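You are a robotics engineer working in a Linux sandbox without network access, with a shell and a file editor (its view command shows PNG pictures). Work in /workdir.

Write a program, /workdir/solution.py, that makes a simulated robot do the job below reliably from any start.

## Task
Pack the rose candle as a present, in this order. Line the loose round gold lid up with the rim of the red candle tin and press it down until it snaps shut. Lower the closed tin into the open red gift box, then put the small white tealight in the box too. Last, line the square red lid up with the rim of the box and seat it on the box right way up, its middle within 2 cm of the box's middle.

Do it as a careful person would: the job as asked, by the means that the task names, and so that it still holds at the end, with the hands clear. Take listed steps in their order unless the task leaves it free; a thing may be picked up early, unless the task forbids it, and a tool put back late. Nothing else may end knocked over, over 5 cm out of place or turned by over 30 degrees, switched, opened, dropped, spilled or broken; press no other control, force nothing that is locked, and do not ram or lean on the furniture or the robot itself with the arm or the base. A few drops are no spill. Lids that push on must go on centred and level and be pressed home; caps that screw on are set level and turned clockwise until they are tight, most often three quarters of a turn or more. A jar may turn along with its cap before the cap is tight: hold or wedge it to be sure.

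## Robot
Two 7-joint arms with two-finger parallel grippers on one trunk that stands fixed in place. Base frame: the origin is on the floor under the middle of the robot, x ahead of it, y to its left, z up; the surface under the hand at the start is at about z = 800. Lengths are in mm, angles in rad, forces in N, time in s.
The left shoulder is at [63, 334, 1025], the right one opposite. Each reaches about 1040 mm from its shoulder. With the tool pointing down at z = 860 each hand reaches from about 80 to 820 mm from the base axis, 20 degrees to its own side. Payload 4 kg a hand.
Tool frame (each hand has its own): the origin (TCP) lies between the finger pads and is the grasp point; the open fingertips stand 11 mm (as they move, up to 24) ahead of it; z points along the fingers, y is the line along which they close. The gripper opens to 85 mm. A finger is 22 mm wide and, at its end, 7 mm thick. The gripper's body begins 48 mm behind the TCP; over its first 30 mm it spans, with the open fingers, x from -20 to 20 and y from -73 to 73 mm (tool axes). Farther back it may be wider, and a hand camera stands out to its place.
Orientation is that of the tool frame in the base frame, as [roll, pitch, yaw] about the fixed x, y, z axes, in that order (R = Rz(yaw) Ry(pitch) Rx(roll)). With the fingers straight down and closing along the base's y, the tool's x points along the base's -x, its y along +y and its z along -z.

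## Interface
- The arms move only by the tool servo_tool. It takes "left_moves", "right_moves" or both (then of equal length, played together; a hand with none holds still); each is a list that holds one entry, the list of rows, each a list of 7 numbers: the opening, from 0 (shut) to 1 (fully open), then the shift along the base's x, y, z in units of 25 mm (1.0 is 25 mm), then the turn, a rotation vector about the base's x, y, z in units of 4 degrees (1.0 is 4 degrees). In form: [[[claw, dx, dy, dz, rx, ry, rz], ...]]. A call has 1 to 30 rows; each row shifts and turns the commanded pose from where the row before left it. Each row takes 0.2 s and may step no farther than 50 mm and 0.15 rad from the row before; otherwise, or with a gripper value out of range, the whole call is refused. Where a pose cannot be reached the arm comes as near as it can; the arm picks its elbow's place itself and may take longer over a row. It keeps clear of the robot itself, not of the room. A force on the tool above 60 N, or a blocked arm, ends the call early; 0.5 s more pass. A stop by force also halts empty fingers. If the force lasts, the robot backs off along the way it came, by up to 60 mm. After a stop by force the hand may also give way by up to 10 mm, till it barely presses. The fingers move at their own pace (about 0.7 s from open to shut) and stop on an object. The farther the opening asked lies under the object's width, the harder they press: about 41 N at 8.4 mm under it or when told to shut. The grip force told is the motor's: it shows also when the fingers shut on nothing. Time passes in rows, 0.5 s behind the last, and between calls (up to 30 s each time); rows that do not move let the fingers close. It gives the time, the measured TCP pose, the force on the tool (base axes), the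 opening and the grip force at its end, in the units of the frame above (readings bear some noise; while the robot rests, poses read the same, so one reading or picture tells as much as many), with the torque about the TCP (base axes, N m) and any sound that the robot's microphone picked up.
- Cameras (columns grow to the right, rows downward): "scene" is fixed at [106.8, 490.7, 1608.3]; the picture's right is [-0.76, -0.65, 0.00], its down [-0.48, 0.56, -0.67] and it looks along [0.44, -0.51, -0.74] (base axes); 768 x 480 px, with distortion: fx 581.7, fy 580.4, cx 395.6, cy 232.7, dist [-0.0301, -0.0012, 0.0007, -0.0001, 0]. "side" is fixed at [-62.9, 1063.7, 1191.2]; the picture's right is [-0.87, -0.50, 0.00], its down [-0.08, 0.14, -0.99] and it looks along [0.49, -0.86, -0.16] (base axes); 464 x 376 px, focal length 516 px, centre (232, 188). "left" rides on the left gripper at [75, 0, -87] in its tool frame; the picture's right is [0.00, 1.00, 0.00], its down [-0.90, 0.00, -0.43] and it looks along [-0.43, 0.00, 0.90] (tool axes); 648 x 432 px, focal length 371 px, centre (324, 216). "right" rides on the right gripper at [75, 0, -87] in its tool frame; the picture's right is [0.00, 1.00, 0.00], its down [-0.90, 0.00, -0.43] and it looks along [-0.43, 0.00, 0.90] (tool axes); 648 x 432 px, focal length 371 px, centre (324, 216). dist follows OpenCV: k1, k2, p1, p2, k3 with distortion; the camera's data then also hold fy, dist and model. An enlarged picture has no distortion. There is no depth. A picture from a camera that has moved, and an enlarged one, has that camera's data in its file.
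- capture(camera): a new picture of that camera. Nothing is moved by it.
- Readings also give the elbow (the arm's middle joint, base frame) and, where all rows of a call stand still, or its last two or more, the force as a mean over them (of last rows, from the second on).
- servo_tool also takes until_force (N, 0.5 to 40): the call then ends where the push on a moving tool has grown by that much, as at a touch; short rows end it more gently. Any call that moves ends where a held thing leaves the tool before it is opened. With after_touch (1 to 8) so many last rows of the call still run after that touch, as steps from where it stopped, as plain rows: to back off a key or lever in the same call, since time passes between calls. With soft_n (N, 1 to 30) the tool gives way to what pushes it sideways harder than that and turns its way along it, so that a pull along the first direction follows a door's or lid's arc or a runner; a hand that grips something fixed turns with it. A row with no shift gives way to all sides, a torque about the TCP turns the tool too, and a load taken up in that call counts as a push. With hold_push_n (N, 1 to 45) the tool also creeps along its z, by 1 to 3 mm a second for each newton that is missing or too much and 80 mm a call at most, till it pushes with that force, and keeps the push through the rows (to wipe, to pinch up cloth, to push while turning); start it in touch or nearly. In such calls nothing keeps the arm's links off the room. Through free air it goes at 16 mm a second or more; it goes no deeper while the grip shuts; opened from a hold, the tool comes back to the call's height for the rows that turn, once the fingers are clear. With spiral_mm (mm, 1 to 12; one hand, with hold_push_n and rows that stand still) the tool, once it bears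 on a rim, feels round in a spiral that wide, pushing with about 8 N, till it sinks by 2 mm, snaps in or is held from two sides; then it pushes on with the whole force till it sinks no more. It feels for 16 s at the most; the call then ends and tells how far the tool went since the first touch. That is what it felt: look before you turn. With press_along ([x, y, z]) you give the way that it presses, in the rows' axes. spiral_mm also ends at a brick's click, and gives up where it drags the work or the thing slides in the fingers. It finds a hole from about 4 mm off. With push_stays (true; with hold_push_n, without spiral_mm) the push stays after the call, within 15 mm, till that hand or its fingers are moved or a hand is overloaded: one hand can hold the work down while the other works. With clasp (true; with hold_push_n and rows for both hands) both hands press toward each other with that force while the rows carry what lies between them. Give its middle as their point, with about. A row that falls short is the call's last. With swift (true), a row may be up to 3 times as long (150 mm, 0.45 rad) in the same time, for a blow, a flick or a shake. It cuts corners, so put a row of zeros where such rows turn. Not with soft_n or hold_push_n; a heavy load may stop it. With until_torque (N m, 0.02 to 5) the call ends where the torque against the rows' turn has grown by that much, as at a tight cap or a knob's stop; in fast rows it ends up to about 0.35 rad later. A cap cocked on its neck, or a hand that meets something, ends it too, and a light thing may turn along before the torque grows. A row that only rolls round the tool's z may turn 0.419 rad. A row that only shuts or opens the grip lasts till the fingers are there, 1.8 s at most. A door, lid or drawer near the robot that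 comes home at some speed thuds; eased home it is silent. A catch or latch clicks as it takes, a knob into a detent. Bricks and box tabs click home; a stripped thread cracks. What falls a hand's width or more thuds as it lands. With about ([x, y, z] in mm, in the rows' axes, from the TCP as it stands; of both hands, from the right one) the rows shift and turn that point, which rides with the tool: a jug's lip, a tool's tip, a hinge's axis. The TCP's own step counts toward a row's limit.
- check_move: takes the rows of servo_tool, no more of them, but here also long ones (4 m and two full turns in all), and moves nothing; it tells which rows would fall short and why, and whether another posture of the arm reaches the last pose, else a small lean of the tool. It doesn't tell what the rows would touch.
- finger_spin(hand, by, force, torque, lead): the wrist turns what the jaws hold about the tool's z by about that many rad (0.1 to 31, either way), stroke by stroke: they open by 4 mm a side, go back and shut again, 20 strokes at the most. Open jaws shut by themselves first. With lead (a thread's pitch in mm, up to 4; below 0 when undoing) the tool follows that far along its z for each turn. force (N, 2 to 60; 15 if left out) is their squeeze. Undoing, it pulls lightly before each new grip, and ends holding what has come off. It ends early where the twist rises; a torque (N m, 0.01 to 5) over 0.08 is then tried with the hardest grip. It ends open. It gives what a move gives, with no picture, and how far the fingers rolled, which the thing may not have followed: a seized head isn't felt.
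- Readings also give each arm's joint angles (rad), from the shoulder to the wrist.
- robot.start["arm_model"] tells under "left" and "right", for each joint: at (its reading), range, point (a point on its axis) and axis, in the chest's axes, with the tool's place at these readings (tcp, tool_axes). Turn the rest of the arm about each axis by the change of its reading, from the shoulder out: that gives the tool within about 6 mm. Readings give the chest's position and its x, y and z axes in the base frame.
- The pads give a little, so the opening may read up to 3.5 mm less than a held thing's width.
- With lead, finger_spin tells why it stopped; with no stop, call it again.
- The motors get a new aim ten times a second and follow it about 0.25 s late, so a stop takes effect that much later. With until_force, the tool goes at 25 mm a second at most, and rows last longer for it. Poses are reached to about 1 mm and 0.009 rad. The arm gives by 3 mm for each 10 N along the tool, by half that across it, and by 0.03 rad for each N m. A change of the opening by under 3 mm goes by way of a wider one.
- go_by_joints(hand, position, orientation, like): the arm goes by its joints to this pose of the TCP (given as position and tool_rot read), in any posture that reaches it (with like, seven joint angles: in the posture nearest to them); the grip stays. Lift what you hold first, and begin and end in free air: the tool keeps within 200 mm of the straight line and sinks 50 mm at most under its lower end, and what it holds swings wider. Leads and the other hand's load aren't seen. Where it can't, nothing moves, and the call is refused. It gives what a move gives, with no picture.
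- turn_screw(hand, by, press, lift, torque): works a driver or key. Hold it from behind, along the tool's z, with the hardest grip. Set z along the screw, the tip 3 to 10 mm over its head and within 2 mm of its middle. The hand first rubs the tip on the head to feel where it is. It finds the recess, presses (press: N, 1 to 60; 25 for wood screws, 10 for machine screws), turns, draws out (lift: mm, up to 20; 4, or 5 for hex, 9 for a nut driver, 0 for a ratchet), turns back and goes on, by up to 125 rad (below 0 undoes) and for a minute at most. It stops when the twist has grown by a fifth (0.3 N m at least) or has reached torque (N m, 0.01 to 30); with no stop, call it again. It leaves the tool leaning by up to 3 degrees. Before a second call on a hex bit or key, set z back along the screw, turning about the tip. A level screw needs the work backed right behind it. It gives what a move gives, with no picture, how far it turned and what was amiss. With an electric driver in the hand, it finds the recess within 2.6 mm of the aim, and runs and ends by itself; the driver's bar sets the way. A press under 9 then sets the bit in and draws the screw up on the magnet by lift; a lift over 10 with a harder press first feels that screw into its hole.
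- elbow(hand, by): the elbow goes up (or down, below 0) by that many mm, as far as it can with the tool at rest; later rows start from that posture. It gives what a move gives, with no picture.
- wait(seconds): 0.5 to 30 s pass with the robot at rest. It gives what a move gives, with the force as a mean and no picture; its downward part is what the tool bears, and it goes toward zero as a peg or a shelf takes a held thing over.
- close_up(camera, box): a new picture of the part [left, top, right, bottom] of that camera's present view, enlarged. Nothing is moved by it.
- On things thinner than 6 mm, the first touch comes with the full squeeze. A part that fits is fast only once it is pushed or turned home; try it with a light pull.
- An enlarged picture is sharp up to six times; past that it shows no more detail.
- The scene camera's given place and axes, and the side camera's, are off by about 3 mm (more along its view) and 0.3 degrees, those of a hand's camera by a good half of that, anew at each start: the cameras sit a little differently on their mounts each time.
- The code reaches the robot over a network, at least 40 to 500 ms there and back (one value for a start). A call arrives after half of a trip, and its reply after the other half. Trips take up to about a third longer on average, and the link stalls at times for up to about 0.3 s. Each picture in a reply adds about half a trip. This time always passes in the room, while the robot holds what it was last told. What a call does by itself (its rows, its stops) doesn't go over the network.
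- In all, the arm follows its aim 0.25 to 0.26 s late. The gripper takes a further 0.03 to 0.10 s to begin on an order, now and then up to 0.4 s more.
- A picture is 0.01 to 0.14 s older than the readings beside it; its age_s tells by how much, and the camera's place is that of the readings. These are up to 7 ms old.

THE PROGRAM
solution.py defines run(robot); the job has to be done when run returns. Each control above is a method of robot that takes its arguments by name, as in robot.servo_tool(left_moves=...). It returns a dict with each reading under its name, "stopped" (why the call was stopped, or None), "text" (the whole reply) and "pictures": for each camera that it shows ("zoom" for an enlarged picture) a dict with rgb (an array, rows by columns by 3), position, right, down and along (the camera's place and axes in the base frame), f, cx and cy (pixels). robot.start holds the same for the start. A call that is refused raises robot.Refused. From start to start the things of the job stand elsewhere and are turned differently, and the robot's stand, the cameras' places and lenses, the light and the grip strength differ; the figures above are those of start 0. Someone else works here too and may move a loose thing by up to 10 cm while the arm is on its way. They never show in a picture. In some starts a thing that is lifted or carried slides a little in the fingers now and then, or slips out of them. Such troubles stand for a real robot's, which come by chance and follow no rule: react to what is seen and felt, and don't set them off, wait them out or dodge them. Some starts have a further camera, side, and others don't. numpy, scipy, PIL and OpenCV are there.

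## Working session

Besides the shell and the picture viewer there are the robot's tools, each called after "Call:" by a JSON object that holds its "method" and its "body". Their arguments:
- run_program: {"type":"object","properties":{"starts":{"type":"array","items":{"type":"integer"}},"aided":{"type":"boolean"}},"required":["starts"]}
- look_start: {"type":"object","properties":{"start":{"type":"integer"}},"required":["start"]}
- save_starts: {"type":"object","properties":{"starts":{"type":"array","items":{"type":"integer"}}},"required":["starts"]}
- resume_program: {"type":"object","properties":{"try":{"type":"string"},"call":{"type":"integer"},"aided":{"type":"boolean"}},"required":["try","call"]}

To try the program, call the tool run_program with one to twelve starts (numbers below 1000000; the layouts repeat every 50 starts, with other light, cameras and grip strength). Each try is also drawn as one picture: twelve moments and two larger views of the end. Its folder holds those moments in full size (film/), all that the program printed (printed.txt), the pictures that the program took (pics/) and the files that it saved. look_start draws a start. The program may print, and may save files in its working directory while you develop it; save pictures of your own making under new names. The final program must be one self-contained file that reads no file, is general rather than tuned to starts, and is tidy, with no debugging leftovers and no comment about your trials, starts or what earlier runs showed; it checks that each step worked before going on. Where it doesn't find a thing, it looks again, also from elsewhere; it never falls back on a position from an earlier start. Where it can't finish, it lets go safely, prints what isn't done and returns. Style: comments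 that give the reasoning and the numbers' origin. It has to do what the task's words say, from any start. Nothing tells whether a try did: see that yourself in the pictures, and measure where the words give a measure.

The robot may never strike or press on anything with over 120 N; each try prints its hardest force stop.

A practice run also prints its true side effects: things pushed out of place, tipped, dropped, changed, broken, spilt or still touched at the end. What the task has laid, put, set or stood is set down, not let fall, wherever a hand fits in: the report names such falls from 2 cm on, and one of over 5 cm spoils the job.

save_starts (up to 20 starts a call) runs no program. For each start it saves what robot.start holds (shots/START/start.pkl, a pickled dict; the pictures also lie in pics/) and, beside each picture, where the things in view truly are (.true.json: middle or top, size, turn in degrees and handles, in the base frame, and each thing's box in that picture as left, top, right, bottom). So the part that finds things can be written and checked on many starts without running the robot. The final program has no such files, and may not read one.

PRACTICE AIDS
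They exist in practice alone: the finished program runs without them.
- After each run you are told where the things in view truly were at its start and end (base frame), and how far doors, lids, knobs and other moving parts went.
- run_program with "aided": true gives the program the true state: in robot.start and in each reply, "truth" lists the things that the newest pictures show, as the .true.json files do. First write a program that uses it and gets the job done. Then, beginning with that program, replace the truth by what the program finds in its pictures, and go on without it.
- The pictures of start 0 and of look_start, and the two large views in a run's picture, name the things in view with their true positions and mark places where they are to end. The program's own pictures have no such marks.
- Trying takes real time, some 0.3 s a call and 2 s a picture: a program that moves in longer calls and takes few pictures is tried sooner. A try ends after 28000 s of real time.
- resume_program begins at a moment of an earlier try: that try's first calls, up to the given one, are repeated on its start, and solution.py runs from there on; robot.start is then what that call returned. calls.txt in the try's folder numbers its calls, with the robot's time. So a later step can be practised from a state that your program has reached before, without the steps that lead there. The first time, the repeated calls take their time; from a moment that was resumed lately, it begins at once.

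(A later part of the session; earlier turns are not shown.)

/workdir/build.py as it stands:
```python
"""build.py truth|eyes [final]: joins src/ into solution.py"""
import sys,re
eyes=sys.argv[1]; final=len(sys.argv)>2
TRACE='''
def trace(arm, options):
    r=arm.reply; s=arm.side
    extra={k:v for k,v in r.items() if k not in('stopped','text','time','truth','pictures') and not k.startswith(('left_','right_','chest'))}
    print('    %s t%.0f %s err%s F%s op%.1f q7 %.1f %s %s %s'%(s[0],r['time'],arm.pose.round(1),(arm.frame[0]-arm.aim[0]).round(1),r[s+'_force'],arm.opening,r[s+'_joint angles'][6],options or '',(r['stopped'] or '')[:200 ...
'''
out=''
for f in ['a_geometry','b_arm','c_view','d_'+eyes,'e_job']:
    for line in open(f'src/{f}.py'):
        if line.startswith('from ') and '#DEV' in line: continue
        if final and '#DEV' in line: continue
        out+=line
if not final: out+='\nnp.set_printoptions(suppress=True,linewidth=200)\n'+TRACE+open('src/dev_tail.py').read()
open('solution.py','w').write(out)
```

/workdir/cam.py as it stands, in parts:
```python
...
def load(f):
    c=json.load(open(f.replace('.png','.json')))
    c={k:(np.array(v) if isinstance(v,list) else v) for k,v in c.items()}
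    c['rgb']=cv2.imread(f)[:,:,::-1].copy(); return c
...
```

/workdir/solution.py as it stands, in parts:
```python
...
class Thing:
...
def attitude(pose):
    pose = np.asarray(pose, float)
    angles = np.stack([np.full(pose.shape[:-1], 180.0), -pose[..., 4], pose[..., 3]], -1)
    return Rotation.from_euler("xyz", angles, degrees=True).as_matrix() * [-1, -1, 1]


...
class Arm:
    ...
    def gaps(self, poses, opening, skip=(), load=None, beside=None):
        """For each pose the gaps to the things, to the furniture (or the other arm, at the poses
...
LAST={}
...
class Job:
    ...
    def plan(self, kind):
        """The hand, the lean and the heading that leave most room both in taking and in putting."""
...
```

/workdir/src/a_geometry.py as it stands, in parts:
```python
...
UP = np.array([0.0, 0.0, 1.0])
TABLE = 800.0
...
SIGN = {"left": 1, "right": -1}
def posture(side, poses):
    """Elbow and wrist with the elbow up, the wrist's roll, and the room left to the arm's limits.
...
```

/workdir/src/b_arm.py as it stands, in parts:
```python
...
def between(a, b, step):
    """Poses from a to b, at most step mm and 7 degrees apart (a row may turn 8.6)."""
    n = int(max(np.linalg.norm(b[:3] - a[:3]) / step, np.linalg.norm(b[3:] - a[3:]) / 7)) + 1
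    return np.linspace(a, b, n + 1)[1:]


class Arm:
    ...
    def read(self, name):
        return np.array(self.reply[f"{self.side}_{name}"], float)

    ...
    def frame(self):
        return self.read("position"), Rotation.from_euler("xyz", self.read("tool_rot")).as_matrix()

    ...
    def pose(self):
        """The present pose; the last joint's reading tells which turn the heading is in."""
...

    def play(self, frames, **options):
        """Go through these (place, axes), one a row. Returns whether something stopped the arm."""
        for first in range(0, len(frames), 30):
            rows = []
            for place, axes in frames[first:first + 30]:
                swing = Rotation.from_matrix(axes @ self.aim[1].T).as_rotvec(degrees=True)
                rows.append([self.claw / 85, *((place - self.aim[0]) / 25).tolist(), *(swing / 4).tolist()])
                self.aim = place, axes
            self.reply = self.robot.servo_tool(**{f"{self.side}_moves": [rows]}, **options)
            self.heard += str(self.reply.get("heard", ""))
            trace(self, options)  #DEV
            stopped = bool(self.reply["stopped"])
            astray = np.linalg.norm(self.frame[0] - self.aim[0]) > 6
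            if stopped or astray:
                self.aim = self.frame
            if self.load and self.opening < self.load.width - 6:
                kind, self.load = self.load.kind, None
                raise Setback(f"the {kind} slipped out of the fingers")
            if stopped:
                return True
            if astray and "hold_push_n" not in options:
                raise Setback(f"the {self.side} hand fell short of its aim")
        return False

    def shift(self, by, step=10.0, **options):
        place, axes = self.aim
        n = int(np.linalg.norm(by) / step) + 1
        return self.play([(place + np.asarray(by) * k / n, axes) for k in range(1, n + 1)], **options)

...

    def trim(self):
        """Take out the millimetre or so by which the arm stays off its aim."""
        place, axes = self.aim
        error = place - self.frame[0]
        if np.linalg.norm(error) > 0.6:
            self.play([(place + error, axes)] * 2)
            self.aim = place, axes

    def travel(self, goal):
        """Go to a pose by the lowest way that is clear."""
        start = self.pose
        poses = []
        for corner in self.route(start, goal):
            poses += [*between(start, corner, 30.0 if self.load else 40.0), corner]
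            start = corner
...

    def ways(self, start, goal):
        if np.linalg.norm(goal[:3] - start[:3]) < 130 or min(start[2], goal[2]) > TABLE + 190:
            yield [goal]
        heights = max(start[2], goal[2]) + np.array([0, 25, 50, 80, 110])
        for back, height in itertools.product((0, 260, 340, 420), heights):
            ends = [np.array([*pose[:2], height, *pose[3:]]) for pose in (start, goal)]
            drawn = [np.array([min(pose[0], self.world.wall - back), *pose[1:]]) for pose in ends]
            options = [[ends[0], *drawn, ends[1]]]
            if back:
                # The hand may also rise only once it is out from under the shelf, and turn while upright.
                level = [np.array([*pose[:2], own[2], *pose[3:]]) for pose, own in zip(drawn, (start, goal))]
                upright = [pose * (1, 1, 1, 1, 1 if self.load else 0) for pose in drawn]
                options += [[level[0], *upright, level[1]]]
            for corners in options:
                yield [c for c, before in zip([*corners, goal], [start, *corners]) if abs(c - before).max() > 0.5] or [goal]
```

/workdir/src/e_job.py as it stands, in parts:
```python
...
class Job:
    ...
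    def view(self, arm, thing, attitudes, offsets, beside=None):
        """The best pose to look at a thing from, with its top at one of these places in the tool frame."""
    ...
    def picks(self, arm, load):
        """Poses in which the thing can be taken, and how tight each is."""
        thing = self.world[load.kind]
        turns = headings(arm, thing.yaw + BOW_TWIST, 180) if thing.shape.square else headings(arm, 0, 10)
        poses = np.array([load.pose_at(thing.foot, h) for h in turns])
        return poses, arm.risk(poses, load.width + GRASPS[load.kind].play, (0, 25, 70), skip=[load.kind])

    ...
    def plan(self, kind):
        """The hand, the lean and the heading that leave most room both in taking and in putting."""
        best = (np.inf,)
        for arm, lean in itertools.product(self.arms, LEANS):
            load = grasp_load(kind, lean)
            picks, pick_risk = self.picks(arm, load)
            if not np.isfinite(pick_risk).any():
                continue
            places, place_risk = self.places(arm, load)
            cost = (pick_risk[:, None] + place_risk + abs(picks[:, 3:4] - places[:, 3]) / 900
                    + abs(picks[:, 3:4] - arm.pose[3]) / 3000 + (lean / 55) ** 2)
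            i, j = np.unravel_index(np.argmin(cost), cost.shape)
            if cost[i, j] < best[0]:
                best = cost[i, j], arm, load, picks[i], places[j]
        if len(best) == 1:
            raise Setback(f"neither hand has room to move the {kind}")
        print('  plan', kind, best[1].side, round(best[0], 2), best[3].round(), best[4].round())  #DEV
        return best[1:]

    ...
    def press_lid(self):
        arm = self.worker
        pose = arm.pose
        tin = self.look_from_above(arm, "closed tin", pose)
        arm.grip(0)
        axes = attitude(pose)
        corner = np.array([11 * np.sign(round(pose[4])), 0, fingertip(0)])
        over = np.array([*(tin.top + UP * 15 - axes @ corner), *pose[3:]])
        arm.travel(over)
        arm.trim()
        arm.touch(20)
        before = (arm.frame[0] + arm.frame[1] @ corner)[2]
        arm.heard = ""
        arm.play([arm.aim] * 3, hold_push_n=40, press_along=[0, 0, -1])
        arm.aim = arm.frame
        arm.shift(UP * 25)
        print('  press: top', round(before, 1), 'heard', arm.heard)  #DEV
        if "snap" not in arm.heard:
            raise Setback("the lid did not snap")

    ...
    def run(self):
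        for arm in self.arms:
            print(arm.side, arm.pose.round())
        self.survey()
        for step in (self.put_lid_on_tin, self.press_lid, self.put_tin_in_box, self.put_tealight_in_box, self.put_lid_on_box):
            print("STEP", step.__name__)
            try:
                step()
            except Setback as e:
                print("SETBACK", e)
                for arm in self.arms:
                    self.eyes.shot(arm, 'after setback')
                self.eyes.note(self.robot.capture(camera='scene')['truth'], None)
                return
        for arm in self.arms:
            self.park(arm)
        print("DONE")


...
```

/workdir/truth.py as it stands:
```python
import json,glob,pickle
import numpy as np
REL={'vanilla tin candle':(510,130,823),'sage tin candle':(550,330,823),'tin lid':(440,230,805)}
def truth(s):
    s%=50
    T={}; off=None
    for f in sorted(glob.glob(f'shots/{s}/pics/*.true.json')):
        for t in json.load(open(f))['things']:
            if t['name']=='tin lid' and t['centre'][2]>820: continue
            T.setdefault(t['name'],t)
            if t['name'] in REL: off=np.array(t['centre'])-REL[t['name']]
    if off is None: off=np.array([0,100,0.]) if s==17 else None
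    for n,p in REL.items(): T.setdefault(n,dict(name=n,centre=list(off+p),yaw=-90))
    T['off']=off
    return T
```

```bash
cd /workdir && cat > t_plan.py <<'EOF'
import pickle,time,sys
from solution import *
from truth import truth
class R: pass
def job(i):
    r=R(); r.start=pickle.load(open(f'shots/{i}/start.pkl','rb'))
    T=truth(i); tr=[]
    for t in T.values():
        if isinstance(t,dict): t.setdefault('foot_top_z',[800,0]); t.setdefault('tilt',0); tr.append(t)
    r.start['truth']=tr; LAST.clear()
    return Job(r)
if __name__=='__main__':
  for i in range(20):
    J=job(i); w=J.world.things; print(i,'wall',J.world.wall); t0=time.time()
    try:
        J.plan('gold lid'); w.pop('gold lid'); t=w.pop('tin'); w['closed tin']=Thing('closed tin',t.foot)
        a,l,p,q=J.plan('closed tin'); w['closed tin']=Thing('closed tin',q[:3]+attitude(q)@l.foot)
        print('     gaps',a.gaps(np.array([q]),75,skip=['closed tin']).round(1))
        J.plan('tealight'); w.pop('tealight'); J.plan('box lid')
    except Setback as e: print('  FAIL',e)
    print('  time',round(time.time()-t0,1))
EOF
python3 t_plan.py
```

```text
0 wall 800.0
  plan gold lid left 0.17 [441. 332. 820.  60. -10.] [622. 232. 859. 100. -10.]
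  plan closed tin left 1.12 [621. 232. 852. 120. -17.] [658.  73. 855. 146. -17.]
     gaps [[ 2.3 57.6 41.3]]
  plan tealight right 0.3 [412. 159. 828. -10.  17.] [655.  72. 880.  -4.  17.]
  plan box lid left 0.44 [ 494. -236.  859.   15.   24.] [641.  76. 930.  19.  24.]
  time 3.5
1 wall 850.0
  plan gold lid left 0.32 [489. 224. 821.  80.  24.] [769. 292. 861.  30.  24.]
  plan closed tin left 0.94 [773. 294. 852.  20.  17.] [533. -31. 855.  49.  17.]
     gaps [[  2.3 174.4  89.2]]
  plan tealight right 0.18 [456.  92. 827. -50.  10.] [533. -27. 879. -56.  10.]
  plan box lid right 0.16 [ 687. -305.  858. -196.  -10.] [ 522.  -41.  929. -168.  -10.]
  time 2.5
2 wall 800.0
  plan gold lid left 0.18 [439. 226. 821.  80.  17.] [651. 133. 860.  60.  17.]
  plan closed tin left 1.11 [652. 141. 853. 110. -24.] [ 625. -144.  856.  117.  -24.]
     gaps [[  1.6 108.6  48.2]]
  plan tealight right 0.19 [612.  29. 828. -40.  17.] [ 624. -143.  880.  -63.   17.]
  plan box lid right 0.53 [ 500. -303.  859. -173.   24.] [ 610. -129.  930.  -10.   24.]
  time 3.5
3 wall 800.0
  plan gold lid left 0.16 [440. 228. 820.  90.  10.] [639. 156. 859.  50.  10.]
  plan closed tin left 0.91 [638. 157. 852.  20.  17.] [ 607. -106.  855.  -13.   17.]
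     gaps [[  2.3 133.3  55.5]]
  plan tealight right 0.24 [497.  55. 827. -90.  10.] [ 607. -105.  879.  -13.   10.]
  plan box lid right 0.38 [ 625. -315.  859.  -83.   24.] [591. -97. 930. -50.  24.]
  time 4.2
4 wall 800.0
  plan gold lid right 0.16 [436. 279. 821.  10.  17.] [657. 104. 860.  10.  17.]
  plan closed tin left 0.58 [660. 105. 851.  10.  10.] [475. -43. 854.  -2.  10.]
     gaps [[  3.4 169.2  51.7]]
  plan tealight left 0.12 [608. 202. 825.  20.   0.] [476. -43. 877.  -2.   0.]
  plan box lid right 0.14 [ 540. -233.  857. -173.    0.] [ 468.  -43.  927. -129.    0.]
  time 2.7
5 wall 850.0
  plan gold lid left 0.32 [489. 324. 821.  80.  24.] [765. 349. 861.  40.  24.]
  plan closed tin left 1.08 [767. 350. 853.  40.  24.] [691.  97. 856.  41.  24.]
     gaps [[  1.6 115.5  78.2]]
  plan tealight left 0.19 [535. 113. 828.  50.  17.] [690.  96. 880.  41.  17.]
  plan box lid left 0.35 [ 525. -164.  859.  -26.   24.] [671.  86. 930.   4.  24.]
  time 2.2
6 wall 800.0
  plan gold lid left 0.08 [442. 281. 820.  40. -10.] [420. 189. 859.  40. -10.]
  plan closed tin right 1.02 [416. 189. 852. -20.  17.] [668.   7. 855. -25.  17.]
     gaps [[ 2.3 94.6 66.5]]
  plan tealight right 0.22 [403. -57. 828. -50.  17.] [666.   8. 880. -25.  17.]
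  plan box lid right 0.57 [ 631. -209.  859.  -91.  -24.] [ 651.    8.  930. -152.  -24.]
  time 3.4
7 wall 800.0
  plan gold lid left 0.46 [440. 336. 821. 270.  24.] [736. 315. 861. 340.  24.]
  plan closed tin left 1.28 [738. 314. 853. 340.  24.] [570.  61. 856. 285.  24.]
     gaps [[  1.6 113.4  38.3]]
  plan tealight left 0.2 [617. 210. 827. 290.  10.] [570.  60. 879. 285.  10.]
  plan box lid right 0.3 [ 546. -227.  859. -126.   17.] [561.  78. 930. -22.  17.]
  time 2.0
8 wall 850.0
  plan gold lid left 0.25 [492. 281. 820.  40. -10.] [718. 225. 859. 160. -10.]
  plan closed tin left 0.91 [718. 225. 852. 160. -17.] [652. -12. 855. 160. -17.]
     gaps [[  2.3 116.2  50. ]]
  plan tealight left 0.23 [568. 275. 827. 100. -10.] [651. -12. 879. 160. -10.]
  plan box lid right 0.41 [ 647. -201.  859.  -75.  -24.] [ 634.  -12.  930. -147.  -24.]
  time 2.3
9 wall 900.0
  plan gold lid left 0.18 [539. 278. 820.  70.  10.] [756. 311. 859.  30.  10.]
  plan closed tin left 0.7 [757. 311. 851.  30.  10.] [649.  52. 854.  40.  10.]
     gaps [[  3.4 128.5  80.4]]
  plan tealight left 0.09 [500. -60. 827.  40.  10.] [648.  51. 879.  40.  10.]
  plan box lid right 0.23 [ 659. -176.  859.  -93.  -17.] [ 638.   48.  930. -177.  -17.]
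  time 2.6
10 wall 800.0
  plan gold lid left 0.32 [441. 234. 821. 260.  17.] [703. 344. 860. 330.  17.]
  plan closed tin left 1.02 [705. 341. 852.  30.  17.] [588. -45. 855.  38.  17.]
     gaps [[  2.3 134.1  84.9]]
  plan tealight left 0.17 [426. -88. 827. 220. -10.] [588. -45. 879. 218. -10.]
  plan box lid right 0.23 [ 615. -295.  859.  -39.   17.] [573. -52. 930.   1.  17.]
  time 2.4
11 wall 850.0
  plan gold lid left 0.22 [490. 334. 821. 270.  17.] [730. 467. 860. 330.  17.]
  plan closed tin left 1.02 [731. 465. 852. 180. -17.] [676.  69. 855. 197. -17.]
     gaps [[ 2.3 93.1 63.3]]
  plan tealight right 0.22 [ 445.  238.  828. -160.  -17.] [ 673.   69.  880. -163.  -17.]
  plan box lid left 0.34 [ 583. -183.  859.  173.  -24.] [657.  69. 930. 160. -24.]
  time 1.9
12 wall 900.0
  plan gold lid left 0.18 [540. 228. 820. 260. -10.] [755. 326. 859. 200. -10.]
  plan closed tin left 0.83 [755. 329. 852. 320.  17.] [ 631. -113.  855.  297.   17.]
     gaps [[  2.3 141.9  52.6]]
  plan tealight left 0.21 [751.  56. 828. 310.  17.] [ 630. -111.  880.  297.   17.]
  plan box lid right 0.17 [ 692. -313.  858. -130.  -10.] [ 623. -102.  929. -190.  -10.]
  time 1.8
13 wall 900.0
  plan gold lid left 0.26 [540. 334. 821.  90. -17.] [779. 164. 860. 170. -17.]
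  plan closed tin left 0.88 [781. 164. 852. 160. -17.] [643.  -9. 855. 155. -17.]
     gaps [[  2.3 153.8  46.5]]
  plan tealight right 0.18 [535. 206. 828.  10.  17.] [641.  -8. 880. -25.  17.]
  plan box lid right 0.15 [ 665. -194.  858. -162.  -10.] [ 630.   -5.  929. -152.  -10.]
  time 1.9
14 wall 850.0
  plan gold lid left 0.17 [490. 332. 820.  80. -10.] [695. 285. 859. 140. -10.]
  plan closed tin left 0.59 [696. 283. 851.  40.  10.] [534.  58. 854.  72.  10.]
     gaps [[  3.4 143.9  82.7]]
  plan tealight left 0.17 [676. 109. 825. 160.   0.] [535.  59. 877. 162.   0.]
  plan box lid right 0.14 [ 605. -124.  858. -170.  -10.] [ 529.   49.  929. -145.  -10.]
  time 2.6
15 wall 800.0
  plan gold lid left 0.16 [440. 278. 820. 100.  10.] [626. 213. 859.  70.  10.]
  plan closed tin left 0.59 [626. 215. 851.  20.  10.] [473.  43. 854.  10.  10.]
     gaps [[  3.4 170.   42.1]]
  plan tealight right 0.08 [419. 206. 827.   0.  10.] [471.  43. 879.  10.  10.]
  plan box lid right 0.13 [ 537. -235.  857. -160.    0.] [ 466.   42.  927. -117.    0.]
  time 3.4
16 wall 850.0
  plan gold lid left 0.12 [490. 278. 820.  80.  10.] [664. 471. 859.  80.  10.]
  plan closed tin left 1.06 [663. 475. 852. 110. -17.] [674. -42. 855. 112. -17.]
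     gaps [[  2.3 104.6  65.3]]
  plan tealight left 0.22 [713. 150. 828. 110. -17.] [673. -39. 880. 112. -17.]
  plan box lid right 0.46 [ 656. -246.  859.  -16.   24.] [662. -29. 930. -15.  24.]
  time 1.9
17 wall 800.0
  plan gold lid left 0.35 [440. 336. 821. 270.  24.] [721. 431. 861. 330.  24.]
  plan closed tin left 1.15 [725. 427. 852.  30.  17.] [492.  47. 855.  44.  17.]
     gaps [[  2.3 172.   62.6]]
  plan tealight left 0.27 [521. 142. 827. 270.  10.] [493.  51. 879. 299.  10.]
  plan box lid right 0.12 [ 577. -151.  857.  -66.    0.] [484.  39. 927. -83.   0.]
  time 2.6
18 wall 850.0
  plan gold lid left 0.07 [490. 330. 818. 330.   0.] [643. 546. 858. 330.   0.]
  plan closed tin left 0.59 [642. 546. 851. 200. -10.] [570.  78. 854. 199. -10.]
     gaps [[  3.4 143.3  56.5]]
  plan tealight left 0.15 [638. 225. 825. 200.   0.] [571.  79. 877. 199.   0.]
  plan box lid right 0.21 [ 534. -141.  858. -136.  -10.] [ 560.   77.  929. -198.  -10.]
  time 2.1
19 wall 850.0
  plan gold lid left 0.17 [490. 228. 820. 270. -10.] [704. 366. 859. 210. -10.]
  plan closed tin left 1.08 [704. 370. 853. 300.  24.] [ 664. -135.  856.  301.   24.]
     gaps [[  1.6 127.7  51.7]]
  plan tealight left 0.36 [619. 213. 828. 100. -24.] [ 662. -132.  880.  121.  -24.]
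  plan box lid right 0.65 [ 582. -344.  859. -169.  -17.] [ 651. -121.  930. -186.  -17.]
  time 1.8
```

Call:
{"method": "run_program", "body": {"starts": [0,4,9], "aided": true}}

```text
start 0: the program ran to its end; ended at 61 s after 43 calls; force stops 0; side effects: none; picture: runs/009_start0/film.png
truly, at the start (base frame, mm): rose tin candle middle [622.0, 230.0, 823.0], turned 35.0 degrees; gift box middle [649.0, 79.0, 848.0], turned -79.0 degrees; tealight middle [417.0, 158.0, 808.0], turned -175.0 degrees; box lid middle [502.0, -234.0, 826.0], turned -173.0 degrees; glass storage jar middle [678.0, 130.0, 1442.0], turned -90.0 degrees; jar candle middle [678.0, 310.0, 1405.0], turned -90.0 degrees; vanilla tin candle middle [510.0, 230.0, 823.0], turned -90.0 degrees; tin lid middle [440.0, 330.0, 805.0], turned -90.0 degrees
truly, at the end (base frame, mm): rose tin candle middle [623.0, 225.0, 823.0], turned 35.0 degrees; gift box middle [649.0, 79.0, 848.0], turned -79.0 degrees; tealight middle [417.0, 158.0, 808.0], turned -175.0 degrees; box lid middle [502.0, -234.0, 826.0], turned -173.0 degrees; tin lid middle [623.0, 225.0, 844.0], turned -60.0 degrees; vanilla tin candle middle [510.0, 230.0, 823.0], turned -90.0 degrees; tin lid middle [550.0, 430.0, 844.0], turned -90.0 degrees; sage tin candle middle [550.0, 430.0, 823.0], turned -90.0 degrees; top sideboard drawer middle [522.0, 400.0, 630.0], slid to 0.0 (shut 0.0, open 308.0); taper candle middle [529.0, 590.0, 809.0], turned 5.0 degrees; taper candle middle [469.0, 590.0, 809.0], turned 5.0 degrees
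truly, parts that move: top sideboard drawer slides from 0 (shut) to 308 (open) mm: 0 at the start, 0 to 0 on the way, 0 at the end; middle sideboard drawer slides from 0 (shut) to 308 (open) mm: 0 at the start, 0 to 0 on the way, 0 at the end
ies on the row's line, as far along as the tool got {"left joints allow a turn about the tool's z of": [2.443, -5.061], 'stopped in row 2 (left hand)': "the force on the tool changed by as much as was asked; the commanded pose now lies on the row's line, as far along as the tool got"}
  hook: sunk 5.9 moved [ 1.  -4.5 -5.9]
    l t48 [622.2 227.7 859.1 100.1 -10.2] err[-0.4  0.3 -0.3] F[0.2, 0.5, -1.4] op85.3 q7 1.8   {"left joints allow a turn about the tool's z of": [2.443, -5.061]}
    l t50 [622.9 228.1 888.8 100.1 -10.2] err[ 0.3  0.7 -0.6] F[0.3, 0.0, -0.9] op85.3 q7 1.7   {"left joints allow a turn about the tool's z of": [2.443, -5.061]}
STEP press_lid
    l t51 [621.5 237.5 908.9 100.  -10.2] err[0.4 1.5 0.8] F[0.1, -0.1, 0.9] op85.3 q7 1.7   {"left joints allow a turn about the tool's z of": [2.443, -5.061]}
  look 6 find closed tin
   CHANGED tin [622.0, 230.0, 823.0] 35.0 -> [623.0, 225.0, 823.0] 35.0 tilt 0
   CHANGED gold lid [528.0, 240.0, 889.0] -60.0 -> [623.0, 225.0, 845.0] -60.0 tilt 0
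    l t54 [621.5 237.4 908.6 100.  -10.2] err[0.4 1.4 0.5] F[-0.7, -0.3, 0.2] op0.1 q7 1.7   {"left joints allow a turn about the tool's z of": [2.443, -5.061]}
    l t55 [623.9 219.4 890.1  99.9 -10.1] err[-0.2  0.8  0.3] F[0.2, 0.0, -0.7] op0.1 q7 1.7   {"left joints allow a turn about the tool's z of": [2.443, -5.061]}
    l t56 [624.6 218.6 889.2  99.9 -10.2] err[ 0.2  0.9 -0.3] F[0.3, 0.5, 0.2] op0.1 q7 1.7   {"left joints allow a turn about the tool's z of": [2.443, -5.061]}
    l t58 [624.8 217.2 875.7 100.  -10.2] err[ 0.7 -1.4  5.9] F[-0.6, 0.2, -0.5] op0.1 q7 1.7 {'until_force': 3.0} stopped in row 6 (left hand): the force on the tool changed by as much as was asked; the commanded pose now lies on the row's line, as far along as the tool got {"left joints allow a turn about the tool's z of": [2.443, -5.061], 'stopped in row 6 (left hand)': "the force on the tool changed by as much as was asked; the commanded pose now lies on the row's line, as far along as the tool got"}
    l t59 [624.9 217.1 873.8 100.1 -10.2] err[ 0.1 -0.1 -1.9] F[-6.9, 1.3, 24.5] op0.1 q7 1.7 {'hold_push_n': 40, 'press_along': [0, 0, -1]}  {"left joints allow a turn about the tool's z of": [2.443, -5.061], 'heard': 'snap'}
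    l t60 [624.2 217.4 882.9 100.1 -10.3] err[ -0.7   0.3 -15.9] F[-0.6, 0.4, -0.2] op0.1 q7 1.7   {"left joints allow a turn about the tool's z of": [2.443, -5.061]}
SETBACK the left hand fell short of its aim
  look 7 after setback
  look 8 after setback

start 4: the program ran to its end; ended at 19 s after 14 calls; force stops 0; side effects: none; picture: runs/009_start4/film.png
truly, at the start (base frame, mm): rose tin candle middle [661.0, 105.0, 823.0], turned -144.0 degrees; gift box middle [468.0, -43.0, 848.0], turned -137.0 degrees; tealight middle [608.0, 202.0, 808.0], turned 12.0 degrees; box lid middle [540.0, -233.0, 826.0], turned -1.0 degrees; jar candle middle [678.0, 260.0, 1405.0], turned -90.0 degrees; glass storage jar middle [678.0, 80.0, 1442.0], turned -90.0 degrees; vanilla tin candle middle [510.0, 180.0, 823.0], turned -90.0 degrees; tin lid middle [440.0, 280.0, 805.0], turned -90.0 degrees
truly, at the end (base frame, mm): rose tin candle middle [661.0, 105.0, 823.0], turned -144.0 degrees; gift box middle [468.0, -43.0, 848.0], turned -137.0 degrees; tealight middle [608.0, 202.0, 808.0], turned 12.0 degrees; box lid middle [540.0, -233.0, 826.0], turned -1.0 degrees; taper candle middle [469.0, 540.0, 809.0], turned 5.0 degrees; taper candle middle [529.0, 540.0, 809.0], turned 5.0 degrees; tin lid middle [550.0, 380.0, 844.0], turned -90.0 degrees; sage tin candle middle [550.0, 380.0, 823.0], turned -90.0 degrees; tin lid middle [440.0, 280.0, 805.0], turned -90.0 degrees
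left [ 330.  181. 1206.   -0.   -0.]
right [ 435. -148. 1088.    0.   -0.]
    l t2 [ 337.8  330.8 1171.1   19.7   15. ] err[-2.2  0.8  1.1] F[0.5, -0.7, -1.0] op85.1 q7 2.5   {"left joints allow a turn about the tool's z of": [1.396, -6.283]}
  look 0 scan
    l t4 [ 339.1  119.9 1169.5    0.1   14.8] err[-0.9 -0.1 -0.5] F[0.1, -0.6, -0.2] op85.1 q7 2.3   {"left joints allow a turn about the tool's z of": [0.698, -5.411]}
  look 1 scan
    l t8 [ 287.9  520.8 1118.8   74.8    0. ] err[-2.1  0.8 -1.2] F[0.0, 1.3, -0.8] op85.1 q7 2.5   {"left joints allow a turn about the tool's z of": [1.745, -5.585]}
    r t9 [ 339.  -100.4 1170.3   -0.3   14.9] err[-1.  -0.4  0.3] F[0.0, -0.1, 0.0] op85.2 q7 2.3   {"right joints allow a turn about the tool's z of": [5.236, -0.698]}
  look 2 scan
    r t11 [ 337.8 -259.5 1170.3   -0.2   14.9] err[-2.2  0.5  0.3] F[-0.6, -0.5, 0.2] op85.2 q7 3.0   {"right joints allow a turn about the tool's z of": [6.283, -0.175]}
  look 3 scan
    r t15 [ 291.5 -520.9 1119.   -75.1    0.2] err[ 1.5 -0.9 -1. ] F[0.3, 0.2, -0.6] op85.2 q7 2.5   {"right joints allow a turn about the tool's z of": [5.585, -0.524]}
STEP put_lid_on_tin
  plan gold lid right 0.15 [ 436.  278.  821. -150.  -17.] [ 657.  103.  860. -150.  -17.]
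    r t17 [ 291.6 -520.5 1119.1  -75.     0.2] err[ 1.6 -0.5 -0.9] F[-0.8, -0.3, 0.4] op85.2 q7 2.5   {"right joints allow a turn about the tool's z of": [5.585, -0.524]}
SETBACK no clear way was found for the right hand
  look 4 after setback
  look 5 after setback

start 9: the program ran to its end; ended at 74 s after 42 calls; force stops 0; side effects: none; picture: runs/009_start9/film.png
truly, at the start (base frame, mm): rose tin candle middle [758.0, 312.0, 823.0], turned 0.0 degrees; gift box middle [644.0, 48.0, 848.0], turned -5.0 degrees; tealight middle [502.0, -58.0, 808.0], turned 180.0 degrees; box lid middle [659.0, -170.0, 826.0], turned -101.0 degrees; tin lid middle [540.0, 280.0, 805.0], turned -90.0 degrees; vanilla tin candle middle [610.0, 180.0, 823.0], turned -90.0 degrees
truly, at the end (base frame, mm): rose tin candle middle [763.0, 317.0, 823.0], turned -2.0 degrees; gift box middle [644.0, 48.0, 848.0], turned -5.0 degrees; tealight middle [502.0, -58.0, 808.0], turned 180.0 degrees; box lid middle [659.0, -170.0, 826.0], turned -101.0 degrees; tin lid middle [763.0, 317.0, 844.0], turned -131.0 degrees; tin lid middle [650.0, 380.0, 844.0], turned -90.0 degrees; sage tin candle middle [650.0, 380.0, 823.0], turned -90.0 degrees; vanilla tin candle middle [610.0, 180.0, 823.0], turned -90.0 degrees; taper candle middle [629.0, 540.0, 809.0], turned 5.0 degrees; top sideboard drawer middle [622.0, 350.0, 630.0], slid to 0.0 (shut 0.0, open 308.0); taper candle middle [569.0, 540.0, 809.0], turned 5.0 degrees
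truly, parts that move: top sideboard drawer slides from 0 (shut) to 308 (open) mm: 0 at the start, 0 to 0 on the way, 0 at the end; middle sideboard drawer slides from 0 (shut) to 308 (open) mm: 0 at the start, 0 to 0 on the way, 0 at the end
es on the row's line, as far along as the tool got {"left joints allow a turn about the tool's z of": [1.047, -5.76], 'stopped in row 2 (left hand)': "the force on the tool changed by as much as was asked; the commanded pose now lies on the row's line, as far along as the tool got"}
  hook: sunk 5.8 moved [ 4.2  5.  -5.8]
    l t57 [759.3 313.7 861.2  40.3  17.5] err[ 0.1  0.3 -1.1] F[-0.2, 0.8, 0.3] op85.3 q7 2.1   {"left joints allow a turn about the tool's z of": [1.047, -5.76]}
    l t59 [758.9 313.  892.2  40.3  17.5] err[-0.3 -0.4 -0.1] F[-1.2, 0.4, -0.5] op85.3 q7 2.1   {"left joints allow a turn about the tool's z of": [1.047, -5.76]}
STEP press_lid
    l t60 [748.5 305.2 905.6  40.2  17.2] err[ 0.1 -0.1 -0.6] F[0.1, 0.1, -0.4] op85.3 q7 2.1   {"left joints allow a turn about the tool's z of": [1.047, -5.76]}
  look 6 find closed tin
   CHANGED tin [758.0, 312.0, 823.0] 0.0 -> [762.0, 317.0, 823.0] -1.0 tilt 0
   CHANGED gold lid [742.0, 357.0, 922.0] -130.0 -> [762.0, 317.0, 845.0] -131.0 tilt 0
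    l t64 [748.5 305.4 905.2  40.2  17.2] err[ 0.1  0.1 -1. ] F[0.2, 0.4, -0.6] op0.1 q7 2.1   {"left joints allow a turn about the tool's z of": [1.047, -5.76]}
    l t65 [763.3 320.1 890.7  40.2  17.2] err[-1.2  1.   0.3] F[-0.4, 0.6, -0.8] op0.1 q7 2.1   {"left joints allow a turn about the tool's z of": [1.047, -5.76]}
    l t67 [764.5 319.  889.9  40.2  17.2] err[-1.1  0.9 -0.2] F[-0.1, -0.1, -0.5] op0.1 q7 2.1   {"left joints allow a turn about the tool's z of": [1.047, -5.76]}
    l t69 [764.8 318.3 876.4  40.2  17.2] err[ 0.3 -0.8  6. ] F[-1.1, 0.5, 0.8] op0.1 q7 2.1 {'until_force': 3.0} stopped in row 6 (left hand): the force on the tool changed by as much as was asked; the commanded pose now lies on the row's line, as far along as the tool got {"left joints allow a turn about the tool's z of": [1.047, -5.76], 'stopped in row 6 (left hand)': "the force on the tool changed by as much as was asked; the commanded pose now lies on the row's line, as far along as the tool got"}
    l t70 [766.  317.5 874.6  40.2  17.7] err[ 1.2 -0.8 -1.8] F[-4.2, 0.3, 18.3] op0.1 q7 2.1 {'hold_push_n': 40, 'press_along': [0, 0, -1]}  {"left joints allow a turn about the tool's z of": [1.047, -5.76], 'heard': 'snap'}
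    l t72 [764.7 317.2 882.3  40.3  17.2] err[ -1.3  -0.3 -17.3] F[-0.3, -0.5, -0.2] op0.1 q7 2.1   {"left joints allow a turn about the tool's z of": [1.047, -5.76]}
SETBACK the left hand fell short of its aim
  look 7 after setback
  look 8 after setback
```

```bash
cd /workdir && cat > t_route.py <<'EOF'
from t_plan import *
J=job(4); L,Rr=J.arms
def setpose(a,p):
    p=np.array(p,float); r=dict(a.reply); r[a.side+'_position']=p[:3]; r[a.side+'_tool_rot']=Rotation.from_matrix(attitude(p)).as_euler('xyz')
    r[a.side+'_joint angles']=[0]*6+[np.radians(180-posture(a.side,p[None])[2][0])]; a.reply=r
setpose(L,[290,520,1120,75,0]); setpose(Rr,[290,-520,1120,-75,0])
offsets = list(itertools.product((-20, 0, 20, 40, 60), (0, -45, 45, -90, 90), (60, 85, 110, 140, 180)))
g=J.view(Rr,J.world['gold lid'],[(-150,-17)],offsets); print(g)
st=dict(opening=85,beside=L.pose[None])
for c in list(Rr.ways(Rr.pose,g))[:12]:
    P=np.vstack([between(a,b,15) for a,b in zip([Rr.pose,*c],c)]); G=Rr.gaps(P,**st); print(G.min(0).round(),[P[i].round() for i in G.argmin(0)[1:]])
EOF
python3 t_route.py
```

```text
[ 424.80792058  271.22884886  868.37828536 -150.          -17.        ]
[ 41.  74. -12.] [array([ 425.,  271., 1120., -150.,  -17.]), array([ 425.,  271., 1120., -150.,  -17.])]
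[ 41.  73. -26.] [array([ 425.,  271., 1145., -150.,  -17.]), array([ 425.,  271., 1145., -150.,  -17.])]
[ 41.  73. -40.] [array([ 425.,  271., 1141., -150.,  -17.]), array([ 425.,  271., 1170., -150.,  -17.])]
[ 41.  60. -58.] [array([ 425.,  271., 1200., -150.,  -17.]), array([ 425.,  271., 1200., -150.,  -17.])]
[ 41.  51. -76.] [array([ 425.,  271., 1230., -150.,  -17.]), array([ 425.,  271., 1230., -150.,  -17.])]
[ 41.  74. -12.] [array([ 425.,  271., 1120., -150.,  -17.]), array([ 425.,  271., 1120., -150.,  -17.])]
[ 41.  68. -86.] [array([ 425.,  271., 1105., -150.,   -1.]), array([ 425.,  271., 1120., -150.,   -0.])]
[ 41.  73. -26.] [array([ 425.,  271., 1145., -150.,  -17.]), array([ 425.,  271., 1145., -150.,  -17.])]
[ 41.  53. -99.] [array([ 425.,  271., 1145., -150.,   -0.]), array([ 425.,  271., 1145., -150.,   -0.])]
[ 41.  73. -40.] [array([ 425.,  271., 1141., -150.,  -17.]), array([ 425.,  271., 1170., -150.,  -17.])]
[  41.   44. -112.] [array([ 425.,  271., 1170., -150.,   -0.]), array([ 425.,  271., 1170., -150.,   -0.])]
[ 41.  60. -58.] [array([ 425.,  271., 1200., -150.,  -17.]), array([ 425.,  271., 1200., -150.,  -17.])]
```

```bash
cd /workdir && python3 - <<'EOF'
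s=open('src/b_arm.py').read()
a=s.index('    def ways(self')
s=s[:a]+'''    def ways(self, start, goal):
        """Ways to try, the simplest first. An empty hand goes far only above the tallest thing, the box."""
        lowest = min(start[2], goal[2])
        if np.linalg.norm(goal[:3] - start[:3]) < 130:
            yield [goal]
        elif not self.load:
            lowest = max(lowest, TABLE + 150)
        for back, height in itertools.product((0, 260, 340, 420), lowest + np.array([0, 25, 50, 80, 110, 150])):
            over = [np.array([*pose[:2], max(pose[2], height), *pose[3:]]) for pose in (start, goal)]
            drawn = [np.array([min(pose[0], self.world.wall - back), *pose[1:]]) for pose in over]
            options = [[over[0], *drawn, over[1]]]
            if back:
                # The hand may also rise only once it is out from under the shelf, and turn while upright.
                level = [np.array([*pose[:2], own[2], *pose[3:]]) for pose, own in zip(drawn, (start, goal))]
                upright = [pose * (1, 1, 1, 1, 1 if self.load else 0) for pose in drawn]
                options += [[level[0], *upright, level[1]]]
            for corners in options:
                yield [c for c, last in zip(corners, [start, *corners]) if abs(c - last).max() > 0.5] + [goal]
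'''
s=s.replace('''            astray = np.linalg.norm(self.frame[0] - self.aim[0]) > 6
''','''            astray = np.linalg.norm(self.frame[0] - self.aim[0]) > 6 or "hold_push_n" in options
''')
s=s.replace('''    def trim(self):
        """Take out the millimetre or so by which the arm stays off its aim."""
        place, axes = self.aim
        error = place - self.frame[0]
        if np.linalg.norm(error) > 0.6:
            self.play([(place + error, axes)] * 2)
            self.aim = place, axes
''','''    def trim(self):
        """Take out the millimetre or so by which the arm stays off its aim."""
        (place, axes), (now, now_axes) = self.aim, self.frame
        if np.linalg.norm(place - now) > 0.7 or abs(axes - now_axes).max() > 0.006:
            self.play([(2 * place - now, axes @ now_axes.T @ axes)] * 2)
            self.aim = place, axes

    def press(self, force):
        """Press straight down with this force, then lift off."""
        self.play([self.aim] * 3, hold_push_n=force, press_along=[0, 0, -1])
        # The arm gives 0.6 mm a newton, so the commanded pose now lies that far under the hand.
        give = self.read("force")[2] * 0.6
        self.play([(self.aim[0] + UP * (give + 25) * k / 4, self.aim[1]) for k in range(1, 5)], loose=True)
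''')
s=s.replace('def play(self, frames, **options):','def play(self, frames, loose=False, **options):')
s=s.replace(''' > 6 or "hold_push_n" in options
''',''' > 6
''')
s=s.replace("if stopped or astray:","if stopped or astray or loose:").replace('if astray and "hold_push_n" not in options:','if astray and not loose:')
s=s.replace("self.play([self.aim] * 3, hold_push_n","self.play([self.aim] * 3, loose=True, hold_push_n")
open('src/b_arm.py','w').write(s)
s=open('src/e_job.py').read()
s=s.replace('''        arm.play([arm.aim] * 3, hold_push_n=40, press_along=[0, 0, -1])
        arm.aim = arm.frame
        arm.shift(UP * 25)
''','''        arm.press(40)
''')
s=s.replace("/ 3000 + (lean / 55) ** 2)","/ 3000 + (lean / 55) ** 2\n                    + max(0, -SIGN[arm.side] * picks[0, 1]) / 800)")
open('src/e_job.py','w').write(s)
s=open('build.py').read()
a=s.index("TRACE='''"); b=s.index("out=''")
s=s[:a]+'''TRACE=\'\'\'
import builtins
SHORT=[]
def print(*a):
    t=' '.join(str(x) for x in a)
    with open('trace.txt','a') as f: f.write(t+'\\\\n')
    if not t.startswith((' ','STEP')): builtins.print(t)
def trace(arm, options):
    r=arm.reply; s=arm.side
    extra={k:v for k,v in r.items() if k not in('stopped','text','time','truth','pictures') and not k.startswith(('left_','right_','chest','left joints','right joints','stopped'))}
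    print('    %s t%.0f %s err%s F%s op%.1f q7 %.1f %s %s %s'%(s[0],r['time'],arm.pose.round(1),(arm.frame[0]-arm.aim[0]).round(1),r[s+'_force'],arm.opening,r[s+'_joint angles'][6],options or '',(r['stopped'] or '')[:22 if 'as was asked' in (r['stopped'] or '') else 300],extra or ''))
\'\'\'
'''+s[b:]
open('build.py','w').write(s)
EOF
sed -i 's/            print(arm.side, arm.pose.round())/            print(" ", arm.side, arm.pose.round())/' src/e_job.py; python3 build.py truth && python3 -c "import solution"; cut -c1-150 runs/009_start9/printed.txt | head -60; ls runs/009_start9
```

```text
left [ 380.  258. 1190.   -0.    0.]
right [ 359. -112. 1172.   -0.    0.]
    l t2 [ 340.2  330.4 1169.7   20.    15.2] err[ 0.2  0.4 -0.3] F[-0.4, 0.6, 0.8] op85.0 q7 2.7   {"left joints allow a turn about the tool's z of":
  look 0 scan
    l t5 [ 340.7  120.3 1169.     0.2   15.1] err[ 0.7  0.3 -1. ] F[0.5, -0.3, -0.6] op85.0 q7 2.4   {"left joints allow a turn about the tool's z of"
  look 1 scan
    l t9 [ 289.2  519.5 1119.1   75.3    0. ] err[-0.8 -0.5 -0.9] F[-0.3, -0.2, -0.5] op85.0 q7 2.5   {"left joints allow a turn about the tool's z of
    r t10 [ 339.2  -99.2 1169.9   -0.    15.2] err[-0.8  0.8 -0.1] F[-0.2, 0.2, -0.1] op85.4 q7 2.3   {"right joints allow a turn about the tool's z o
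  look 2 scan
    r t13 [ 340.2 -261.3 1169.3   -0.2   15.1] err[ 0.2 -1.3 -0.7] F[0.7, 1.5, -0.7] op85.4 q7 2.7   {"right joints allow a turn about the tool's z of
  look 3 scan
    r t17 [ 289.9 -521.4 1121.2  -74.9   -0.1] err[-0.1 -1.4  1.2] F[-1.1, 0.1, -0.5] op85.4 q7 2.5   {"right joints allow a turn about the tool's z o
STEP put_lid_on_tin
  plan gold lid left 0.16 [539. 276. 821.  80.  17.] [755. 309. 860.  40.  17.]
    l t20 [ 289.2  519.4 1119.1   75.2    0. ] err[-0.8 -0.6 -0.9] F[0.0, -0.2, 0.1] op85.0 q7 2.5   {"left joints allow a turn about the tool's z of"
    l t25 [537.4 263.4 869.   79.9  17. ] err[0.4 0.7 0.6] F[-0.2, 0.3, 0.4] op85.0 q7 1.1   {"left joints allow a turn about the tool's z of": [2.443
  look 4 find gold lid
    l t28 [537.1 263.5 868.9  79.9  16.9] err[0.1 0.8 0.5] F[0.2, 0.3, 0.1] op85.0 q7 1.1   {"left joints allow a turn about the tool's z of": [2.443,
    l t29 [539.3 275.6 844.3  80.   16.9] err[ 0.  -0.3  0.3] F[-0.4, -0.1, 0.7] op85.0 q7 1.1   {"left joints allow a turn about the tool's z of": [2
    l t31 [539.4 275.9 819.8  79.9  16.9] err[ 0.1  0.  -1. ] F[-0.6, -0.5, 0.4] op85.0 q7 1.1 {'until_force': 4.0}  {"left joints allow a turn about 
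    l t32 [539.6 276.  821.4  80.   16.9] err[ 0.5  0.2 -0.3] F[0.6, -0.1, 0.1] op85.0 q7 1.1   {"left joints allow a turn about the tool's z of": [2.
    l t35 [539.6 275.4 822.9  80.   17. ] err[ 0.3 -0.5  2.1] F[0.5, 0.4, 4.1] op70.4 q7 1.1   {"left joints allow a turn about the tool's z of": [2.4
    l t36 [539.5 274.8 845.3  80.   16.9] err[ 0.2 -1.1 -0.5] F[-0.1, -0.3, 0.4] op70.4 q7 1.1   {"left joints allow a turn about the tool's z of": [2
    l t40 [739.1 353.5 938.8  40.2  17.2] err[-0.2 -1.6 -0.2] F[-0.4, -0.4, -0.3] op70.4 q7 2.2   {"left joints allow a turn about the tool's z of": [
  look 5 find tin
   in hand: foot change [-0.   0.8 -0.8] tilt 1 twist -9.8
    l t43 [756.6 306.9 886.7  40.1  17.2] err[ 1.4 -1.6  0.6] F[0.1, -0.7, -0.4] op70.4 q7 2.1   {"left joints allow a turn about the tool's z of": [1
    l t45 [748.8 300.5 877.4  39.8  26. ] err[ 0.8 -2.   0.8] F[-0.2, 0.5, 0.5] op70.4 q7 1.9   {"left joints allow a turn about the tool's z of": [1.
    l t46 [748.1 304.1 876.   39.8  25.9] err[ 0.9 -0.5  0.1] F[0.3, -0.2, -0.1] op70.4 q7 1.9   {"left joints allow a turn about the tool's z of": [1
    l t48 [747.8 303.9 865.7  39.8  25.8] err[-0.2  1.4  1.5] F[-0.5, -0.1, -0.6] op70.4 q7 1.9 {'until_force': 1.5} stopped in row 4 (left hand): the
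  hook: met True low side under rim 6.8 of 5.5
    l t50 [753.8 309.3 865.9  40.2  26.3] err[-0.3 -0.1 -0.7] F[-1.1, -0.1, 0.2] op70.4 q7 1.9   {"left joints allow a turn about the tool's z of": [1
    l t52 [758.3 313.6 862.7  40.4  17.4] err[-0.7  0.1  0.6] F[-1.2, 0.2, -0.4] op70.4 q7 2.1 {'until_force': 6.0}  {"left joints allow a turn about 
    l t53 [758.2 313.5 862.5  40.3  17.5] err[-0.8 -0.   0.4] F[-0.3, 0.6, -0.2] op70.4 q7 2.1   {"left joints allow a turn about the tool's z of": [1
    l t55 [759.2 313.4 862.3  40.3  17.5] err[ 0.2 -0.1  6.1] F[-0.3, 0.0, 0.4] op70.4 q7 2.1 {'until_force': 4.0} stopped in row 2 (left hand): the f
  hook: sunk 5.8 moved [ 4.2  5.  -5.8]
    l t57 [759.3 313.7 861.2  40.3  17.5] err[ 0.1  0.3 -1.1] F[-0.2, 0.8, 0.3] op85.3 q7 2.1   {"left joints allow a turn about the tool's z of": [1.
    l t59 [758.9 313.  892.2  40.3  17.5] err[-0.3 -0.4 -0.1] F[-1.2, 0.4, -0.5] op85.3 q7 2.1   {"left joints allow a turn about the tool's z of": [1
STEP press_lid
    l t60 [748.5 305.2 905.6  40.2  17.2] err[ 0.1 -0.1 -0.6] F[0.1, 0.1, -0.4] op85.3 q7 2.1   {"left joints allow a turn about the tool's z of": [1.
  look 6 find closed tin
   CHANGED tin [758.0, 312.0, 823.0] 0.0 -> [762.0, 317.0, 823.0] -1.0 tilt 0
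   CHANGED gold lid [742.0, 357.0, 922.0] -130.0 -> [762.0, 317.0, 845.0] -131.0 tilt 0
    l t64 [748.5 305.4 905.2  40.2  17.2] err[ 0.1  0.1 -1. ] F[0.2, 0.4, -0.6] op0.1 q7 2.1   {"left joints allow a turn about the tool's z of": [1.0
    l t65 [763.3 320.1 890.7  40.2  17.2] err[-1.2  1.   0.3] F[-0.4, 0.6, -0.8] op0.1 q7 2.1   {"left joints allow a turn about the tool's z of": [1.
    l t67 [764.5 319.  889.9  40.2  17.2] err[-1.1  0.9 -0.2] F[-0.1, -0.1, -0.5] op0.1 q7 2.1   {"left joints allow a turn about the tool's z of": [1
    l t69 [764.8 318.3 876.4  40.2  17.2] err[ 0.3 -0.8  6. ] F[-1.1, 0.5, 0.8] op0.1 q7 2.1 {'until_force': 3.0} stopped in row 6 (left hand): the fo
    l t70 [766.  317.5 874.6  40.2  17.7] err[ 1.2 -0.8 -1.8] F[-4.2, 0.3, 18.3] op0.1 q7 2.1 {'hold_push_n': 40, 'press_along': [0, 0, -1]}  {"left j
    l t72 [764.7 317.2 882.3  40.3  17.2] err[ -1.3  -0.3 -17.3] F[-0.3, -0.5, -0.2] op0.1 q7 2.1   {"left joints allow a turn about the tool's z of":
SETBACK the left hand fell short of its aim
  look 7 after setback
  look 8 after setback
calls.txt
film
film.png
look_00.pkl
look_01.pkl
look_02.pkl
look_03.pkl
look_04.pkl
look_05.pkl
look_06.pkl
look_07.pkl
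look_08.pkl
pics
printed.txt
solution.py
```

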